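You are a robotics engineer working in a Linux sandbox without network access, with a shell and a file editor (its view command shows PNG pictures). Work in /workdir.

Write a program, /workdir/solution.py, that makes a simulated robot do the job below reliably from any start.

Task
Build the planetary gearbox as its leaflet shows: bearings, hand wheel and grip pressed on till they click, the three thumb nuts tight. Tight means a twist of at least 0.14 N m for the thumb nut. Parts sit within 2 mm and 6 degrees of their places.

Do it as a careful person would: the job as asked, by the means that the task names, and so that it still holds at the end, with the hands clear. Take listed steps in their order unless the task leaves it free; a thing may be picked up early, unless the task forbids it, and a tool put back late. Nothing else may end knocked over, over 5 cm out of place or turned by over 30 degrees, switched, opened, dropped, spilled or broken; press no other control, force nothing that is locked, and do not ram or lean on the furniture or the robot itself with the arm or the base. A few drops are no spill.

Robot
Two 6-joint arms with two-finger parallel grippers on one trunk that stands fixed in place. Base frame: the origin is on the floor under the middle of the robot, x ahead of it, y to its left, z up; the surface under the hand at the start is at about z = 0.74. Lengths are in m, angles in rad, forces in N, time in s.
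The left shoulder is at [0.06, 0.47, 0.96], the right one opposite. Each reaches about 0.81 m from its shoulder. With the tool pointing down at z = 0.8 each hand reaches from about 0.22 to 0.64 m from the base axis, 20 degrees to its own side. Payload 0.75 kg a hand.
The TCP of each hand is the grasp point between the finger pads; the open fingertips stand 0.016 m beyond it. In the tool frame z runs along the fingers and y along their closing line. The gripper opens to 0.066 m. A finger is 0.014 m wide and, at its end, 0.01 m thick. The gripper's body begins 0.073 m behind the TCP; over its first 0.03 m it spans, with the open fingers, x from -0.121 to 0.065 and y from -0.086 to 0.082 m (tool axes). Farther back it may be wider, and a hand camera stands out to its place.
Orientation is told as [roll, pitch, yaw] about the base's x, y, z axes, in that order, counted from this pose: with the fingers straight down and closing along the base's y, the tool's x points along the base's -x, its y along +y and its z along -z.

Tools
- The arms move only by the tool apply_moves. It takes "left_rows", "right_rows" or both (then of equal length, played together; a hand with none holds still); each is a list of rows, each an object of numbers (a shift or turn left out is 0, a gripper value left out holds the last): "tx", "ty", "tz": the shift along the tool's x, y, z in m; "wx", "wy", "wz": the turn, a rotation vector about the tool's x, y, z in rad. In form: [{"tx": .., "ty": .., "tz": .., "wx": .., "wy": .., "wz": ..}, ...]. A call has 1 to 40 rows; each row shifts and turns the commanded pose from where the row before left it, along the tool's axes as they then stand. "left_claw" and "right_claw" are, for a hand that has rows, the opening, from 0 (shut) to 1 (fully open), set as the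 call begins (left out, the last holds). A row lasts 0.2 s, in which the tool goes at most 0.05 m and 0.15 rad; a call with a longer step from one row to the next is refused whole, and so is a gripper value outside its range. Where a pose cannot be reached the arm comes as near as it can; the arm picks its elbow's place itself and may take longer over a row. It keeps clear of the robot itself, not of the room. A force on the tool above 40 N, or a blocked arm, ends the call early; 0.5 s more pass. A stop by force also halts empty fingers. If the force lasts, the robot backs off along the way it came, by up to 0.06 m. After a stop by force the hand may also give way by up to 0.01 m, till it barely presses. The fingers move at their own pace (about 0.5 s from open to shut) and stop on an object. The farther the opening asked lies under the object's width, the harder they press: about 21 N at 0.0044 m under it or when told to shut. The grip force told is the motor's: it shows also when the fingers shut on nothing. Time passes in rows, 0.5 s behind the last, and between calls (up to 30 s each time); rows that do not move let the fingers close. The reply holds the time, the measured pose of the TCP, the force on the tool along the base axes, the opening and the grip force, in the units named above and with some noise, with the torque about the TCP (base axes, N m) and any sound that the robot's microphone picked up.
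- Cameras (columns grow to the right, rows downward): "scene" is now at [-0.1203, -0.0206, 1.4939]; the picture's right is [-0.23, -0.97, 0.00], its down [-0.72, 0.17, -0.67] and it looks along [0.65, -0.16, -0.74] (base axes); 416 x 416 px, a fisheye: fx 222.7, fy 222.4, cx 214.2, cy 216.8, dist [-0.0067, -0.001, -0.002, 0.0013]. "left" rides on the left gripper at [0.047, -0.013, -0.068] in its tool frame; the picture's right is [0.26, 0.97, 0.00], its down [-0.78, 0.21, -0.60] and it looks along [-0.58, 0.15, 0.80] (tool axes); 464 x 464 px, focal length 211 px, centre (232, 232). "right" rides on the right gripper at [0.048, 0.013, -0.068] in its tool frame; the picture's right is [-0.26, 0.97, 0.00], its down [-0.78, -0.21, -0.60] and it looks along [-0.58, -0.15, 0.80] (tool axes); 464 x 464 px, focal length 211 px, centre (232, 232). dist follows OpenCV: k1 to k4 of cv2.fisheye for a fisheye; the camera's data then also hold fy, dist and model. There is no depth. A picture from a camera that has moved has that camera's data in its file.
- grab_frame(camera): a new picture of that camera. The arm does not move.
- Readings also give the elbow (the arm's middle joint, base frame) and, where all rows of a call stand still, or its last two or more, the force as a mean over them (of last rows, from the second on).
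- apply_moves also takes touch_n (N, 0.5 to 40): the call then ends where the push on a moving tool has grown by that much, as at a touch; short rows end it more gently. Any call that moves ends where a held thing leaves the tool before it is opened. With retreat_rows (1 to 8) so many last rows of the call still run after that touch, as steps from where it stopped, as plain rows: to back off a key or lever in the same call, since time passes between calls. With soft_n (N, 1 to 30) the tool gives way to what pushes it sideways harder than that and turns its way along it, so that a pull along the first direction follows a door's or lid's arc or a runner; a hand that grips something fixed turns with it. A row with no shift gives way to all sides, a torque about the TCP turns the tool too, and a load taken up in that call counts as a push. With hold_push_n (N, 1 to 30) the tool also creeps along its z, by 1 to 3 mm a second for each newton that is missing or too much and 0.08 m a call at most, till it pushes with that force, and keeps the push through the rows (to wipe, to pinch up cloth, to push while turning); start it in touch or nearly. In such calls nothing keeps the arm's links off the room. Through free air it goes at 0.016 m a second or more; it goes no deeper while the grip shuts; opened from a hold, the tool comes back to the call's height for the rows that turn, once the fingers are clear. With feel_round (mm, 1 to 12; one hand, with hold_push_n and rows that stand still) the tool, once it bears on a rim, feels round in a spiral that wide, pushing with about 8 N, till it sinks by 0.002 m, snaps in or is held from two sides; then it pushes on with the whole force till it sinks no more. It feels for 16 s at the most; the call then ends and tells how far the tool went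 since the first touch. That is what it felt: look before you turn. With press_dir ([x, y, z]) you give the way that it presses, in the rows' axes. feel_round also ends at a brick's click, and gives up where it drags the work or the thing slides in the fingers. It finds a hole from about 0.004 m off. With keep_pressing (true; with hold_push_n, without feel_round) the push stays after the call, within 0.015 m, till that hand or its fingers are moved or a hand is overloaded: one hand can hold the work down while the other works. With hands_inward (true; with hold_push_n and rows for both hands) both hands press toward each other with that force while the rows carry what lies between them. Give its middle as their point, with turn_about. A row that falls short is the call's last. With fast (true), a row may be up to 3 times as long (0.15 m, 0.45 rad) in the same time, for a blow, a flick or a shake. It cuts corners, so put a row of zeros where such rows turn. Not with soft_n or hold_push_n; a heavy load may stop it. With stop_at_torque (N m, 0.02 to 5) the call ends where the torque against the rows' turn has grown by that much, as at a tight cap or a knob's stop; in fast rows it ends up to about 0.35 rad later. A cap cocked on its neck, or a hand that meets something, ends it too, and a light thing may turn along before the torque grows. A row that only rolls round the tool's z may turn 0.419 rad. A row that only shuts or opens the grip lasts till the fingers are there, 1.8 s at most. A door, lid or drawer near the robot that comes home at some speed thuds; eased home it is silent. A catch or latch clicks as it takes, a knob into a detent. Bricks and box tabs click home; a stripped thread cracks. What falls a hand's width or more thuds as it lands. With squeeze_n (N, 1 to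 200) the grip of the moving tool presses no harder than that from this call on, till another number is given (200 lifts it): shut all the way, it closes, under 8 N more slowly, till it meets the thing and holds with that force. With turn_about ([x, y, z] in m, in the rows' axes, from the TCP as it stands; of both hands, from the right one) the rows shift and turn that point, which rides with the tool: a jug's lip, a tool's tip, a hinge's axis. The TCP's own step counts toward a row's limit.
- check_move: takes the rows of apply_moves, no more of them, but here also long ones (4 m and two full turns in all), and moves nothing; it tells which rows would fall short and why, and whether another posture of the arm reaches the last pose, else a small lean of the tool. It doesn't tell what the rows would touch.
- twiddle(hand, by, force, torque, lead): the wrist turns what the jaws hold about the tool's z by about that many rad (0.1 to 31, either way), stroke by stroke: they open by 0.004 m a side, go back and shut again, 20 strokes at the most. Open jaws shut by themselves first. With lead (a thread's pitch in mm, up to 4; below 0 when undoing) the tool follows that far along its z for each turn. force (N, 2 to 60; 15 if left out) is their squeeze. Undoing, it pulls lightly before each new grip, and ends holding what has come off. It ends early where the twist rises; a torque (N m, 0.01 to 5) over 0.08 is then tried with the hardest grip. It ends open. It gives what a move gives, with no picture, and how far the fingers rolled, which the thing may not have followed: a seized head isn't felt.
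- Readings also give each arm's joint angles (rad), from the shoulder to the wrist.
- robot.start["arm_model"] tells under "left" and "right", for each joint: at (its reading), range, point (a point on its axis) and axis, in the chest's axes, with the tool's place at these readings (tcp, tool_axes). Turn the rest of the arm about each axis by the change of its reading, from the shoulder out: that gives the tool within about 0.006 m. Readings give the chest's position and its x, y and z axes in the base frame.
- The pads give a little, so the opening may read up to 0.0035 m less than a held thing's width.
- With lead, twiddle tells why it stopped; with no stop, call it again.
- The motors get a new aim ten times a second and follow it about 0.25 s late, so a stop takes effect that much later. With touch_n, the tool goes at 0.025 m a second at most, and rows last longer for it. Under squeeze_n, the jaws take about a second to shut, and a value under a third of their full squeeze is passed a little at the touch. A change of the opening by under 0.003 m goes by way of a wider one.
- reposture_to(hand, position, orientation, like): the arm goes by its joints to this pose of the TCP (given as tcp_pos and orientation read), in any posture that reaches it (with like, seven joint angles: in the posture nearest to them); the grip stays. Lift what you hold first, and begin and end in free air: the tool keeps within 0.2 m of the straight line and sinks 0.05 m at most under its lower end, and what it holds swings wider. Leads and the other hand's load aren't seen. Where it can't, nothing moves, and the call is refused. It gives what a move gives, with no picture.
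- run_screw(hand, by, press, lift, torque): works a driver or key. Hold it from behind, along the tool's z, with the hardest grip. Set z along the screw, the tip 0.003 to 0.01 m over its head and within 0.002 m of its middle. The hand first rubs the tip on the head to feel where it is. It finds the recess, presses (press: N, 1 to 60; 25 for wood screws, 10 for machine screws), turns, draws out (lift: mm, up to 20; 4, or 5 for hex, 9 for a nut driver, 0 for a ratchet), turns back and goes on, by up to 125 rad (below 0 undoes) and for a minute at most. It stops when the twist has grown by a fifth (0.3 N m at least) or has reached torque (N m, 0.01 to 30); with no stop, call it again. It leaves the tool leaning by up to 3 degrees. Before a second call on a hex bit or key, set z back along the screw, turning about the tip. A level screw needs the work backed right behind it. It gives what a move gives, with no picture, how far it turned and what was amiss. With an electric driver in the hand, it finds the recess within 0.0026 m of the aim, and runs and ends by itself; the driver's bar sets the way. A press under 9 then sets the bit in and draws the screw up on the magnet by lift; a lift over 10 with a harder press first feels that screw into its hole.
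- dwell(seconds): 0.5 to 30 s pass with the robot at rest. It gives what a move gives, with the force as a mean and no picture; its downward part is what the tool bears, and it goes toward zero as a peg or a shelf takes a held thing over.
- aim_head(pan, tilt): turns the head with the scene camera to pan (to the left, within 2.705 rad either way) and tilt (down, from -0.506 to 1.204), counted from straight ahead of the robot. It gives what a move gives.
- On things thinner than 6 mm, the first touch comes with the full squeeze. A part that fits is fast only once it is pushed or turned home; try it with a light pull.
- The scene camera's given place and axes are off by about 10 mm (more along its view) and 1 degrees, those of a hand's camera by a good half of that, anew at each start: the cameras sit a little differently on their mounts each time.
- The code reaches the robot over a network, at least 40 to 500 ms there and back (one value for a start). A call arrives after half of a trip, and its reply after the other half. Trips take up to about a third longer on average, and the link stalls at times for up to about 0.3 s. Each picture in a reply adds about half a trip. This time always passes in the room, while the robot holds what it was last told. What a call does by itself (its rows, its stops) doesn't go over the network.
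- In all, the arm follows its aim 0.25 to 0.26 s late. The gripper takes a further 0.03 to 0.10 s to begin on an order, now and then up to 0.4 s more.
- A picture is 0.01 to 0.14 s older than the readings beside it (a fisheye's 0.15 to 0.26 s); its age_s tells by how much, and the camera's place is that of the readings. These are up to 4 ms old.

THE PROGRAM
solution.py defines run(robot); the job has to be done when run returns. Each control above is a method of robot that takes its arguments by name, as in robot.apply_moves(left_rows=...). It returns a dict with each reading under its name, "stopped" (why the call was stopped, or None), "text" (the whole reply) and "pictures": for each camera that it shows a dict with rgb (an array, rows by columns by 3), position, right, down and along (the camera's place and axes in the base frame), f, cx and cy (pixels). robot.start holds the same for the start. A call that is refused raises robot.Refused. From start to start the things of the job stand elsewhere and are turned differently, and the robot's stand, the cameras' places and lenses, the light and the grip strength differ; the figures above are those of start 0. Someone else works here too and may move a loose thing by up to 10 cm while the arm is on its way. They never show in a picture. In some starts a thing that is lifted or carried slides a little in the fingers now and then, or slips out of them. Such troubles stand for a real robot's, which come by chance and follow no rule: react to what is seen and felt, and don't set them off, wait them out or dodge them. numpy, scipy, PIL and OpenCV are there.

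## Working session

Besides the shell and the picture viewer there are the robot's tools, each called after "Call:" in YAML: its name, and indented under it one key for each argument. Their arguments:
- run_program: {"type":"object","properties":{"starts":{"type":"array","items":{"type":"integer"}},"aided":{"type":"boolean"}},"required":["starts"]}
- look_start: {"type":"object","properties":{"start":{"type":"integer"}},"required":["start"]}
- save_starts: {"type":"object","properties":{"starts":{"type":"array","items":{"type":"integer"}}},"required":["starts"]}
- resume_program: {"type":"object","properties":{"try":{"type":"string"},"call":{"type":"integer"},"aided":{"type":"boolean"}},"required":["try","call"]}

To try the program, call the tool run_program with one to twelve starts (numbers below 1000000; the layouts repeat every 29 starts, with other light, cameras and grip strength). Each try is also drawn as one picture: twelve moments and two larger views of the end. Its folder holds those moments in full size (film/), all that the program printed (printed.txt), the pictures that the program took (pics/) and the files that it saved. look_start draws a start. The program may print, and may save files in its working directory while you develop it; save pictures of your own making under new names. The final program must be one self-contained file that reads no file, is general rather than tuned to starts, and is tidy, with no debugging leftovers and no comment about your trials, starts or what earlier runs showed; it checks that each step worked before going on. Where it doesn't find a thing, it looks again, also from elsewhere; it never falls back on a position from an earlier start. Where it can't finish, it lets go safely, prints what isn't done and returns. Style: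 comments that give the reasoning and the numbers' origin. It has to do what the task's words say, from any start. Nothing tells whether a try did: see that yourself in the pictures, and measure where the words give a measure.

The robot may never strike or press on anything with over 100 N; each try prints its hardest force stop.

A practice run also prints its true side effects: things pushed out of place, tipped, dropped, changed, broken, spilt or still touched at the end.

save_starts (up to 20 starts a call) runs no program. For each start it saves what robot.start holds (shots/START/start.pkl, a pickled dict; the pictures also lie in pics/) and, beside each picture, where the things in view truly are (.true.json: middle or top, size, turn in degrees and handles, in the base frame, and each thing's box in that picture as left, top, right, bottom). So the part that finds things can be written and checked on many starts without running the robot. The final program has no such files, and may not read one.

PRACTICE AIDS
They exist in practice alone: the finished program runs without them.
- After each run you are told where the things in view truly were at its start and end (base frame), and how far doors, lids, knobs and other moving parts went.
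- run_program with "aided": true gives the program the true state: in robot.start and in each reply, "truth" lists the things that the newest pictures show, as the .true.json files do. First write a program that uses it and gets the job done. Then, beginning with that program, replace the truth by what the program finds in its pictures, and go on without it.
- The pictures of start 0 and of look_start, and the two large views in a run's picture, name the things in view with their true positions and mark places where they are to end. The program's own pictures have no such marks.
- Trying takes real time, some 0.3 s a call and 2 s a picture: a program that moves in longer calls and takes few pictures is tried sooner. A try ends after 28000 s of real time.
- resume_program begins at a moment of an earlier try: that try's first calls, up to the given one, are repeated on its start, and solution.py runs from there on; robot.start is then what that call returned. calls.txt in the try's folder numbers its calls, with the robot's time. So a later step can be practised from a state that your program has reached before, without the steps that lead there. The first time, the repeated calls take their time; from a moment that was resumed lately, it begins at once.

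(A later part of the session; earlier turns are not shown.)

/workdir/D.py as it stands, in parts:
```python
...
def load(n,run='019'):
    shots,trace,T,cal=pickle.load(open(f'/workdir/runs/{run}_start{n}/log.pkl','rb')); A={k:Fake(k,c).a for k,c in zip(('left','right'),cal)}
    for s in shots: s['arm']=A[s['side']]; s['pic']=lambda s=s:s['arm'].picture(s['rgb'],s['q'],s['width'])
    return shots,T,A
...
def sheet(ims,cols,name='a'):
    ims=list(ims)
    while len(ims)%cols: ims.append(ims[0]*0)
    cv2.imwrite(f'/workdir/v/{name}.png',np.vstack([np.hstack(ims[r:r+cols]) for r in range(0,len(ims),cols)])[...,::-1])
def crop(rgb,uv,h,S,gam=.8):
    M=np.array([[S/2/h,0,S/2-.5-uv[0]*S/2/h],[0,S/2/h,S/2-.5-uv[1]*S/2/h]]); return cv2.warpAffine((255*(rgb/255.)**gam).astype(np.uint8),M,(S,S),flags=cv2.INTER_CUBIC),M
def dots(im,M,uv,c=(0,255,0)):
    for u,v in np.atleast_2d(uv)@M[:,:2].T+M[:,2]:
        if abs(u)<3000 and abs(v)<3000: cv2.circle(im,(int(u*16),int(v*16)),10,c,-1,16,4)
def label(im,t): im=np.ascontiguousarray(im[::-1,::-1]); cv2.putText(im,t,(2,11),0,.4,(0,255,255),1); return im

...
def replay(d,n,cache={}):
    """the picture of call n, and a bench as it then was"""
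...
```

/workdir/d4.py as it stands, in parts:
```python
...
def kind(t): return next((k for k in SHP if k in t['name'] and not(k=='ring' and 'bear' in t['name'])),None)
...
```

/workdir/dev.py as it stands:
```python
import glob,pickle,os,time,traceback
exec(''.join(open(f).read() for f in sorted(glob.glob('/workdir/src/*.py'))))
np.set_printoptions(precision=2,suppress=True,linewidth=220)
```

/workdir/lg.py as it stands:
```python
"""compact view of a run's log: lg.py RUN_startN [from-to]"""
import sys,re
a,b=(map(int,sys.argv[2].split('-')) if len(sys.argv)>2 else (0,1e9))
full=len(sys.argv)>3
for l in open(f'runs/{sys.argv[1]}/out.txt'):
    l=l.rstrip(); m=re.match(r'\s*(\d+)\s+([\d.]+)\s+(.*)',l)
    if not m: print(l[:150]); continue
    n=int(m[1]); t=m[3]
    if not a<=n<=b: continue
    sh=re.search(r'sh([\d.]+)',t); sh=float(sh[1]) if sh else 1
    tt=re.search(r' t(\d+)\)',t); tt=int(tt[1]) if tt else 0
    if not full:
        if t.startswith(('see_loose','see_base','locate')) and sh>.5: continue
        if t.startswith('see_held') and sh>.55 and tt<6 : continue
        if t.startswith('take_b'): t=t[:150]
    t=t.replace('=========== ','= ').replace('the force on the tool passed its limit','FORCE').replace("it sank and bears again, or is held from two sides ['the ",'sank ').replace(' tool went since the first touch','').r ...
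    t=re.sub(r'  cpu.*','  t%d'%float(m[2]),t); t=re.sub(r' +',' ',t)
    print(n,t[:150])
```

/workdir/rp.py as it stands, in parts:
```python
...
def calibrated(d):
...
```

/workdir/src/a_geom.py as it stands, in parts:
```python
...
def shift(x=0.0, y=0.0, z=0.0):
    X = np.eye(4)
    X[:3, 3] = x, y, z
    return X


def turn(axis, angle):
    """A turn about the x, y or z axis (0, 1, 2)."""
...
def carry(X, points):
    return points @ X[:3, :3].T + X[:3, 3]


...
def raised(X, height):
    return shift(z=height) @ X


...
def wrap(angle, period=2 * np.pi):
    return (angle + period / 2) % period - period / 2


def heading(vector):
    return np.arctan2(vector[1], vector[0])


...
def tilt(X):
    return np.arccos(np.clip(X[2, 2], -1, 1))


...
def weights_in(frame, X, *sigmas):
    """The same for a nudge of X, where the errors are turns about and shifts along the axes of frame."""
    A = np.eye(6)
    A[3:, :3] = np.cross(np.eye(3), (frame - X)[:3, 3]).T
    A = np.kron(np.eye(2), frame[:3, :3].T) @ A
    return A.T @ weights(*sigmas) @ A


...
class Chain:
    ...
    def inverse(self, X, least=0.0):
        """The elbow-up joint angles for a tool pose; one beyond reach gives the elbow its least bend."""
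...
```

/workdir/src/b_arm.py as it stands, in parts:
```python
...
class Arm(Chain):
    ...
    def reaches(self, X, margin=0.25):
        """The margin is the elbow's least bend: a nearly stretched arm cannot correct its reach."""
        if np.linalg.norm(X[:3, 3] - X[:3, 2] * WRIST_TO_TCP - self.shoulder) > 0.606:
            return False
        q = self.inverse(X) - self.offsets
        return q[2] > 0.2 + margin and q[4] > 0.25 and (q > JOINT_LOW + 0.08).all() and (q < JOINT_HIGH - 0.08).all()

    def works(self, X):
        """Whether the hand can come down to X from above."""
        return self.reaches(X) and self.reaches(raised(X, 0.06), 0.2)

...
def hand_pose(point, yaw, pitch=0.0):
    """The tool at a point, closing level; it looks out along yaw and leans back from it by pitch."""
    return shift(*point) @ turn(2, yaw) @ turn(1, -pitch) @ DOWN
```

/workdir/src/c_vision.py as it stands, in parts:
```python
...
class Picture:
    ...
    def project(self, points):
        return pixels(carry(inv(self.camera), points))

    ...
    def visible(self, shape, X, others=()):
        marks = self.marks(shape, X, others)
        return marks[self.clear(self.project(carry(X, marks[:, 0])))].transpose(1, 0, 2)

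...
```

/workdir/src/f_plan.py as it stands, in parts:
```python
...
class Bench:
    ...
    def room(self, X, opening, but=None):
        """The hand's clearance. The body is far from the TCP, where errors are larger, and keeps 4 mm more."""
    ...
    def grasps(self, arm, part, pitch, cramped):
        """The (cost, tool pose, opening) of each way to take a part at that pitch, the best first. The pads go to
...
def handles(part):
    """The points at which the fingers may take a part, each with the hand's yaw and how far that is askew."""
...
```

```bash
cd /workdir && python3 - <<'EOF'
import pickle,glob,numpy as np,collections
S=collections.defaultdict(list)
for d in sorted(glob.glob('/workdir/runs/021_*')):
    f,tr=pickle.load(open(d+'/fits.pkl','rb'))
    for (n,s),tag,cam,name,X,sh in f: S[(tag,name)].append(sh)
for k in sorted(S): print(k,len(S[k]),np.percentile(S[k],[0,5,25,50,100]).round(2))
EOF
python3 lg.py 021_start12 505-640 1 | cut -c1-130; cat t_tamp.py
```

```text
('base', 'base') 441 [0.53 0.69 0.76 0.8  0.97]
('held', 'ball bearing') 82 [0.26 0.93 1.   1.   1.  ]
('held', 'planet gear') 130 [0.31 0.62 0.71 0.8  0.95]
('held', 'ring gear') 26 [0.76 0.8  0.87 0.92 1.  ]
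('held', 'spacer') 18 [0.62 0.67 0.74 0.79 0.92]
('held', 'sun gear') 25 [0.79 0.79 0.83 0.91 1.  ]
('held', 'thumb nut') 48 [0.58 0.62 0.71 0.76 0.94]
('locate', 'ball bearing') 18 [1. 1. 1. 1. 1.]
('locate', 'planet gear') 29 [0.75 0.77 0.83 0.87 0.92]
('locate', 'ring gear') 4 [0.99 1.   1.   1.   1.  ]
('locate', 'spacer') 4 [0.75 0.75 0.77 0.81 0.89]
('locate', 'sun gear') 20 [0.   0.   0.49 0.63 1.  ]
('locate', 'thumb nut') 16 [0.81 0.83 0.85 0.87 1.  ]
('loose', 'ball bearing') 40 [0.98 1.   1.   1.   1.  ]
('loose', 'planet gear') 57 [0.68 0.76 0.79 0.84 0.96]
('loose', 'ring gear') 8 [0.88 0.89 0.96 0.99 1.  ]
('loose', 'spacer') 8 [0.6  0.61 0.66 0.7  0.74]
('loose', 'sun gear') 15 [0.54 0.56 0.79 0.85 0.93]
('loose', 'thumb nut') 35 [0.55 0.58 0.76 0.82 0.9 ]
('sight', 'ball bearing') 50 [0.04 0.07 0.95 1.   1.  ]
('sight', 'planet gear') 18 [0.77 0.77 0.8  0.84 0.92]
('sight', 'ring gear') 38 [0.71 0.77 0.87 0.94 0.99]
('sight', 'spacer') 10 [0.45 0.45 0.46 0.5  0.57]
('sight', 'sun gear') 6 [0.84 0.85 0.89 0.9  0.97]
('sight', 'thumb nut') 12 [0.86 0.86 0.87 0.88 0.92]
505 locate [546.1 319.4 745.9] t0 sh0.99 sc0.91 T(543,315 f0 y-107 t0)
505 plan left lean0.00 z18.3
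509 see_loose [546. 319.3 745.4] t1 sh0.98
511 see_loose [545.7 318.4 746.1] t1 sh0.98
515 see_held [ -3.5 -61.1 21.4] t1.9 f36.5 sh1.00 w13.2 T(548,319 f40 y-102 t0)
519 see_held [ -2.9 -61.2 20.8] t3.2 f59.1 sh0.81 T(355,51 r3 f59 y153 t2)
521 see_held [ -3.8 -60.7 21.9] t1.6 f31.0 sh0.80 T(359,51 r1 f33 y154 t1)
523 see_held [ -3.9 -60.7 22.1] t1.4 f32.8 sh0.76 T(358,52 r1 f35 y153 t1)
523 line_up [-0.4 0.5 21.7] lean0.02 q2 1.10
526 see_held [ -4. -60.7 20. ] t2.3 f13.5 sh0.87 T(360,53 r3 f19 y154 t6)
526 passes True gate14 [2.2 2.4 2.9]
528 see_held [ -4. -60.7 19.9] t2.4 f13.7 sh0.82 T(360,53 r3 f19 y154 t6)
528 passes True gate8 [2.2 2.4 3. ]
535 sight [0.9 1.8 6.3] t5.9 y-45 sh0.94 T(360,53 r3 f19 y154 t6)
546 tamp 5 N felt 9.8
550 sight [1.4 1.9 6.3] t5.7 y-45 sh0.94 T(360,53 r3 f19 y154 t6)
563 tamp 8 N felt 11.6
567 sight [0.7 2.4 6.4] t5.9 y-45 sh0.82 T(360,53 r4 f19 y155 t6)
578 tamp 11 N felt 8.4
582 sight [1.4 1.7 6.6] t5.9 y-45 sh0.95 T(360,53 r4 f19 y155 t6)
the ring gear does not go home
582 recover
589 sight [1.3 1.4 6.4] t5.7 y-45 sh0.84 T(360,53 r4 f19 y155 t6)
602 tamp 5 N felt 11.2
606 sight [1.2 2.1 6.8] t6.1 y-45 sh0.92 T(360,53 r4 f19 y155 t6)
618 tamp 8 N felt 11.3
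622 sight [1.3 1.5 6.4] t5.7 y-45 sh0.94 T(360,53 r4 f19 y156 t6)
633 tamp 11 N felt 11.1
637 sight [1.2 1.5 6.3] t5.6 y-45 sh0.93 T(360,52 r3 f19 y157 t6)
the ring gear does not go home
637 recover
the ring gear does not go home
the ring gear does not go home
the ring gear does not go home
the ring gear does not go home
the ring gear does not go home
the ring gear does not go home
Stopped: the ring gear could not be fitted. Not fitted: ring gear, spacer, spacer, spacer, carrier, ball bearing, thumb nut, thumb
from dev import *
import re
for s in (4,5,6,9,12,15):
    d=f'runs/021_start{s}'; fits,tr=pickle.load(open(d+'/fits.pkl','rb')); ctx=pickle.load(open(d+'/ctx.pkl','rb'))
    for l in open(d+'/out.txt'):
        m=re.match(r'\s*(\d+).*tamp > (\d+) N felt (\S+)',l)
        if not m: continue
        n=int(m[1]); k=max(i for i in range(n-6,n) if 'hold_push_n' in tr[i-1][1]); c=max(i for i in ctx if i<k); C=ctx[c]
        if len(C['fitted'])>6: continue
        side=C['side']; R0=reading(tr[c-2][2],side); ch=Chain(side)
        X=C['tool']@inv(R0)@reading(tr[k-1][2],side)
        P=[carry(inv(X)@C['base'],np.r_[p,61]*MM)*1e3 for p in POSTS]; P.sort(key=lambda p:np.hypot(*p[:2])); S=carry(inv(X)@C['base'],np.r_[0,0,80]*MM)*1e3
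        f=lambda p:'(%.0f %.0f b%.0f)'%(p[0],p[1],16-p[2])
        near=min(POSTS,key=lambda p:np.linalg.norm(carry(inv(X)@C['base'],np.r_[p,27]*MM)))
        print(s,n,side,'felt',m[3],'lean%.2f'%lean(X),'w%.1f'%(tr[k-1][2][side+'_grip_width']*1e3),'bearing top',(carry(inv(X)@C['base'],np.r_[near,27]*MM)*1e3-[0,0,16]).round(1),'post',f(P[0]),'sun',f(S))
```

```bash
cd /workdir && python3 lg.py 021_start15 196-450 1 | cut -c1-130 | head -30; cat > t_ring.py <<'EOF'
from D import *
for s,ns in (('12',(515,519,523,526,528)),('4',(526,528,531)),('9',(415,418,421,426,428,430))):
  for n in ns:
    p,b,C,F,T=replay('021_start'+s,n); t=[t for t in T if t['name']=='ring gear'][0]
    pad,guess=C['tool']@shift(*PAD),C['tool']@C['held'][1]; out=[]
    for sx in (.015,.06):
        trust=weights_in(pad,guess,sx,.04,.1,2*MM,.4*MM,2*MM)
        f=max((p.fit(RING.shape,pad@turn(0,a)@inv(pad)@guess,trust,(4,3,2,2)) for a in ((0,) if sx<.02 else (0,-.05,.05,-.1,.1))),key=lambda f:f.support)
        out.append('t%.1f z%.1f sh%.2f su%.0f'%(np.degrees(tilt(f.pose)),(carry(f.pose,UP*.007)[2]-MAT)*1e3,f.share,f.support))
    print(s,n,out,'true t',t['tilt'],'z%.0f'%((t['centre'][2]-MAT)*1e3))
EOF
python3 t_ring.py
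```

```text
the planet gear is no longer where it was
no hand can get at this planet gear
202 sight [-1.7 0.5 1. ] t2.1 y-1 sh0.77 T(365,238 r39 f12 y16 t0)
202 build = planet gear t306
206 locate [604.6 5.2 747.4] t23 sh0.87 sc0.83 T(604,7 f-1 y4 t23)
no hand can get at this planet gear
206 recover
209 search
273 locate [605.7 4.2 747.1] t22 sh0.76 sc0.84 T(604,7 f-1 y4 t23)
no hand can get at this planet gear
273 recover
276 search
340 locate [607.3 3.9 747.4] t22 sh0.78 sc0.86 T(604,7 f-1 y4 t23)
no hand can get at this planet gear
340 recover
343 search
407 locate [605.1 4.6 748. ] t22 sh0.78 sc0.85 T(604,7 f-1 y4 t23)
407 plan left lean0.85 z19.0
411 see_loose [600.4 6.7 750.1] t23 sh0.80
414 see_loose [602.8 6.8 748.9] t24 sh0.73
417 see_loose [601.1 4.2 750.1] t25 sh0.80
420 see_loose [601. 3.7 750.3] t24 sh0.68
424 see_held [10.9 0.2 15.9] t19.5 f37.8 sh0.54 w41.4 T(603,7 f38 y1 t28)
424 set_down
428 see_held [10.9 0.2 15.9] t19.8 f34.2 sh0.31 T(328,35 f34 y-109 t27)
435 locate [333.4 39. 750.8] t0 sh0.88 sc0.87 T(330,40 f0 y-110 t0)
435 plan left lean0.00 z20.8
439 see_loose [333.5 39. 750.7] t0 sh0.85
441 see_loose [334.1 38.3 749.3] t1 sh0.92
445 see_held [ 0.9 -0.1 18. ] t0.9 f40.9 sh0.75 w40.5 T(331,41 f41 y-110 t0)
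12 515 ['t1.0 z47.2 sh0.23 su-3', 't0.8 z44.3 sh0.98 su22'] true t 0 z47
12 519 ['t0.1 z65.8 sh0.84 su14', 't3.2 z62.9 sh0.90 su20'] true t 2 z66
12 523 ['t2.4 z39.2 sh0.72 su13', 't1.5 z39.4 sh0.78 su13'] true t 1 z42
12 526 ['t2.2 z20.1 sh0.83 su20', 't1.3 z19.6 sh0.83 su23'] true t 6 z26
12 528 ['t3.0 z20.2 sh0.85 su19', 't5.8 z25.0 sh0.89 su19'] true t 6 z26
4 526 ['t1.1 z63.8 sh0.91 su19', 't2.4 z61.9 sh0.98 su23'] true t 3 z62
4 528 ['t1.2 z41.7 sh0.95 su21', 't1.4 z40.9 sh0.98 su21'] true t 2 z40
4 531 ['t1.6 z19.2 sh0.80 su17', 't2.0 z21.1 sh0.87 su20'] true t 0 z19
9 415 ['t0.6 z40.3 sh0.93 su34', 't3.1 z37.2 sh0.90 su35'] true t 2 z38
9 418 ['t3.0 z23.7 sh0.42 su4', 't6.5 z27.5 sh0.65 su18'] true t 8 z28
9 421 ['t4.6 z22.8 sh0.80 su26', 't4.5 z22.2 sh0.82 su29'] true t 7 z28
9 426 ['t0.4 z39.1 sh0.93 su30', 't0.7 z38.9 sh0.93 su31'] true t 1 z39
9 428 ['t0.7 z26.4 sh0.99 su37', 't0.7 z26.4 sh0.97 su36'] true t 1 z25
9 430 ['t0.6 z21.1 sh0.91 su30', 't0.6 z21.1 sh0.91 su30'] true t 1 z21
```

```bash
cd /workdir && cat > t_v.py <<'EOF'
from D import *
ims=[]
for s,n in (('12',523),('12',526),('9',418)):
    p,b,C,F,T=replay('021_start'+s,n); im,M=crop(p.rgb,(231.5,231.5),232,464); X=[f for f in F if f[1]=='held'][0][4]
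    dots(im,M,p.project(carry(X,p.visible(RING.shape,X)[0]))); ims.append(label(im,f'{s}:{n}'))
sheet(ims,3)
EOF
python3 t_v.py
```

```text
(no output)
```

View /workdir/v/a.png

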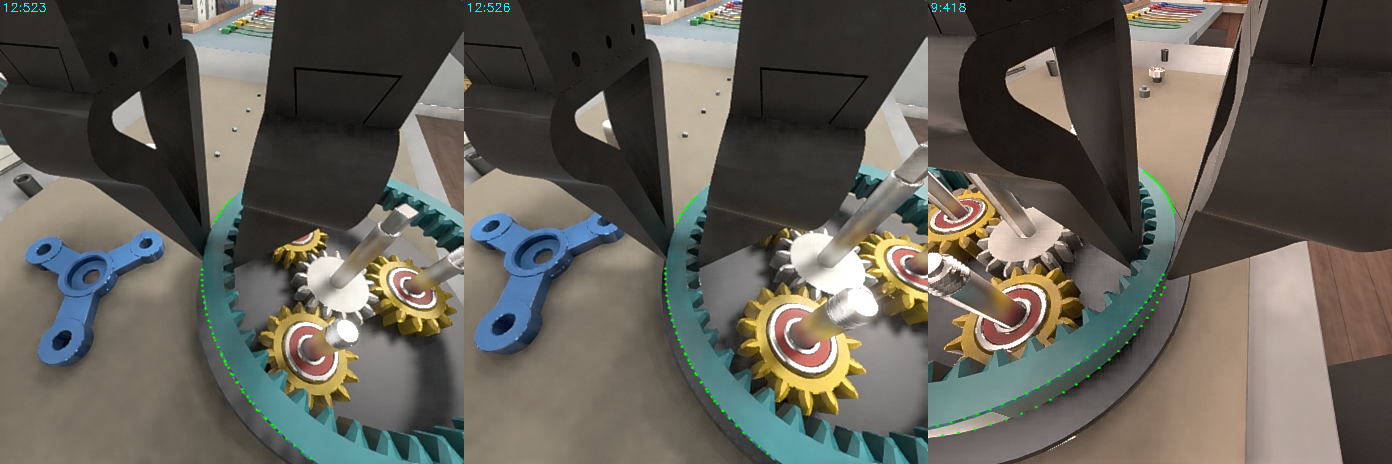

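```bash
cd /workdir && python3 - <<'EOF'
import pickle,numpy as np
for s,a,b in (('12',522,531),('4',527,535),('9',414,433)):
    f,tr=pickle.load(open(f'runs/021_start{s}/fits.pkl','rb')); ctx=pickle.load(open(f'runs/021_start{s}/ctx.pkl','rb')); side=ctx[a+1]['side']
    for n in range(a,b):
        nm,k,r=tr[n-1]
        if nm!='grab_frame': print(s,n,nm[:5],'P'*('hold_push_n' in k),'z%.1f'%(r[side+'_tcp_pos'][2]*1e3),r[side+'_ft_force'],r[side+'_ft_torque'],r[side+'_grip_width'],r[side+'_orientation'])
EOF
cat teeth_old.txt
```

```text
12 522 apply  z806.0 [2.8, -2.7, 4.2] [0.19, 0.23, 0.03] 0.0132 [-0.082, -0.047, -1.452]
12 524 apply  z795.4 [5.9, -4.8, 6.8] [0.25, 0.48, -0.13] 0.0132 [-0.075, -0.047, -1.445]
12 525 apply P z784.9 [-12.8, 14.2, 9.6] [-0.06, 0.08, 0.02] 0.0134 [-0.075, -0.048, -1.436]
12 527 apply  z784.9 [-11.7, 14.7, 5.4] [-0.25, -0.15, 0.01] 0.0134 [-0.077, -0.049, -1.438]
12 529 apply  z784.9 [-11.6, 12.3, 5.4] [-0.27, -0.09, -0.02] 0.0134 [-0.077, -0.049, -1.438]
12 530 apply  z780.5 [-13.7, 14.7, 2.5] [-0.23, -0.19, 0.08] 0.0292 [-0.087, -0.035, -1.44]
4 527 apply  z798.7 [4.3, -5.6, 4.5] [0.28, 0.29, 0.12] 0.0129 [0.075, -0.035, -0.578]
4 529 apply  z789.2 [0.9, -0.7, 9.5] [0.12, 0.66, -0.1] 0.0129 [0.075, -0.042, -0.588]
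4 530 apply P z776.6 [-15.4, 13.8, 8.1] [-0.16, 0.01, 0.09] 0.0128 [0.078, -0.04, -0.567]
4 533 apply  z775.1 [-15.9, 16.4, 7.3] [-0.34, -0.2, -0.04] 0.0276 [0.082, -0.033, -0.576]
4 534 apply  z814.0 [-3.7, 3.2, -8.1] [-0.29, -0.2, 0.01] 0.0276 [0.084, -0.024, -0.567]
9 414 apply  z800.8 [1.9, -4.1, 5.1] [0.3, 0.32, 0.06] 0.0131 [0.007, 0.016, -1.543]
9 416 apply  z792.7 [1.2, -2.7, 8.5] [0.48, 0.21, 0.15] 0.0131 [0.007, 0.014, -1.54]
9 417 apply P z785.4 [1.3, -4.4, 6.5] [-0.19, -0.35, 0.35] 0.0131 [0.007, 0.012, -1.529]
9 419 apply  z785.3 [3.2, -6.4, 11.7] [0.36, 0.0, 0.28] 0.0131 [0.007, 0.012, -1.531]
9 420 apply P z784.3 [8.2, -16.3, 8.4] [0.33, -0.09, 0.38] 0.0132 [0.009, 0.009, -1.526]
9 422 apply  z808.4 [0.0, 0.8, -8.2] [-0.34, -0.2, -0.05] 0.0129 [0.009, 0.007, -1.517]
9 423 repos  z809.1 [0.6, -0.7, -8.5] [-0.34, -0.16, -0.02] 0.0129 [0.009, 0.007, -1.517]
9 425 apply  z797.9 [2.6, -4.0, 5.7] [0.36, 0.29, 0.0] 0.0128 [-0.009, -0.119, -1.576]
9 427 apply  z785.5 [3.4, -4.5, 3.8] [0.41, 0.25, -0.05] 0.0128 [-0.01, -0.124, -1.574]
9 429 apply  z780.1 [1.5, -4.1, 4.5] [0.38, 0.26, -0.03] 0.0128 [-0.012, -0.124, -1.576]
9 431 apply  z779.6 [0.5, -2.9, 4.6] [0.28, 0.15, -0.07] 0.0128 [-0.012, -0.124, -1.576]
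9 432 apply  z779.6 [-1.2, 0.5, -0.8] [-0.03, -0.15, -0.03] 0.0279 [-0.012, -0.124, -1.576]
def teeth_shape(count, flank):
    """Teeth with these (radius, half width) corners; their flanks end under a roof, at z = 1.8 and 12.35."""
    shape = Shape()
    for k in range(count):
        spin = turn(2, k * 2 * np.pi / count)
        for side in (-1, 1):
            for z in (1.8, 12.35):
                shape.outline(carry(spin, np.array([(r, side * half, z) for r, half in flank])), 1)
        (root, wide), (middle, half) = flank[:2]
        shape.solid(0.75 * wide, 1.8, 12.35, at=spin[:2, 0] * (0.6 * root + 0.4 * middle))
        shape.solid(0.67 * half, 1.8, 12.35, at=spin[:2, 0] * middle)
    return shape
```

```bash
cd /workdir && cat > t_far.py <<'EOF'
from rp import *
job,R,picture,order,later=calibrated('021_start15')
for n in (206,273,340,407):
    p,b,C,F,T=replay('021_start15',n); X=[f for f in F if f[1]=='locate'][0][4]
    part=min(b.loose,key=lambda q:np.linalg.norm(q.pose[:3,3]-X[:3,3])); part.pose=X
    print(n,'axis',X[:3,2],[(q.kind.name[:4],round(q.score,2),(q.middle*1e3).round()) for q in b.loose if q.score>.7 and np.linalg.norm(q.middle-part.middle)<.16])
    for arm in job.arms:
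        for pitch in (.7,.8,.85,.9):
            out=[]
            for point,yaw,askew in handles(part):
                Y=hand_pose(point,yaw,pitch)@shift(*-PAD)
                if arm.reaches(Y,.05): out.append('y%d a%.2f q%.2f/%.2f r%.0f'%(np.degrees(wrap(yaw)),askew,arm.inverse(Y)[2],arm.inverse(raised(Y,.06))[2],b.room(raised(Y,.003),.05,part)*1e3))
            if n==206: print(' ',arm.side,pitch,out,len(b.grasps(arm,part,pitch,True)))
EOF
python3 t_far.py
```

```text
206 axis [ 0.39 -0.01  0.92] [('spac', np.float32(0.96), array([629.,  89., 748.])), ('plan', np.float32(0.83), array([607.,   5., 754.])), ('spac', np.float32(0.76), array([578., 124., 756.]))]
  left 0.7 [] 0
  left 0.8 [] 0
  left 0.85 [] 0
  left 0.9 [] 0
  right 0.7 [] 0
  right 0.8 [] 0
  right 0.85 [] 0
  right 0.9 [] 0
273 axis [ 0.37 -0.01  0.93] [('spac', np.float32(0.97), array([628.,  89., 748.])), ('plan', np.float32(0.84), array([608.,   4., 754.])), ('spac', np.float32(0.78), array([580., 130., 756.]))]
340 axis [ 0.37 -0.    0.93] [('spac', np.float32(0.99), array([629.,  89., 748.])), ('plan', np.float32(0.84), array([610.,   4., 754.])), ('spac', np.float32(0.77), array([580., 130., 756.]))]
407 axis [ 0.38 -0.    0.92] [('spac', np.float32(0.98), array([630.,  89., 748.])), ('spac', np.float32(0.86), array([580., 130., 755.])), ('plan', np.float32(0.85), array([608.,   5., 755.]))]
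```

```bash
cd /workdir && cat >> t_far.py <<'EOF'
for arm in job.arms:
    print(arm.offsets)
    for pitch in (.6,.7,.8,.85,.9):
        for dy in (0,.35,.7):
            Y=hand_pose(part.middle,heading(part.middle-arm.shoulder)-dy*arm.sense,pitch)@shift(*-PAD); print(arm.side,pitch,dy,round(np.linalg.norm(Y[:3,3]-Y[:3,2]*WRIST_TO_TCP-arm.shoulder),3),arm.inverse(Y),arm.reaches(Y),arm.works(Y))
    break
print([(round(y,2),round(a,2)) for _,y,a in handles(part)][:10])
EOF
python3 t_far.py | tail -17
```

```text
[ 0.   -0.01  0.01  0.   -0.03 -0.01]
left 0.6 0 0.604 [ 0.7   1.34  0.37  0.    0.83 -0.  ] False False
left 0.6 0.35 0.612 [ 0.77  1.42  0.2  -0.28  0.98  0.51] False False
left 0.6 0.7 0.635 [ 0.82  1.42  0.2  -0.47  1.13  0.94] False False
left 0.7 0 0.588 [ 0.7   1.2   0.69 -0.    0.55  0.  ] False False
left 0.7 0.35 0.597 [ 0.78  1.28  0.53 -0.42  0.72  0.66] False False
left 0.7 0.7 0.625 [ 0.84  1.44  0.2  -0.58  1.07  1.01] False False
left 0.8 0 0.573 [ 0.7   1.15  0.86  0.    0.34 -0.  ] False False
left 0.8 0.35 0.585 [ 0.79  1.21  0.73 -0.63  0.54  0.87] False False
left 0.8 0.7 0.616 [ 0.86  1.47  0.2  -0.7   1.01  1.09] False False
left 0.85 0 0.567 [ 0.7   1.13  0.92 -0.    0.24  0.  ] False False
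left 0.85 0.35 0.579 [ 0.8   1.19  0.8  -0.77  0.48  1.02] False False
left 0.85 0.7 0.612 [ 0.87  1.48  0.2  -0.76  0.98  1.14] False False
left 0.9 0 0.561 [ 0.7   1.12  0.97  0.    0.15 -0.  ] False False
left 0.9 0.35 0.574 [ 0.8   1.18  0.85 -0.95  0.43  1.19] False False
left 0.9 0.7 0.608 [ 0.88  1.49  0.2  -0.82  0.96  1.19] False False
[(np.float64(-0.0), np.float64(0.0)), (np.float64(0.17), np.float64(0.07)), (np.float64(0.35), np.float64(0.13)), (np.float64(0.52), np.float64(0.19)), (np.float64(0.7), np.float64(0.25)), (np.float64(0.87), np.float64(0.29)), (np.float64(1.05), np.float64(0.33)), (np.float64(1.22), np.float64(0.36)), (np.float64(1.4), np.float64(0.38)), (np.float64(1.57), np.float64(0.38))]
```

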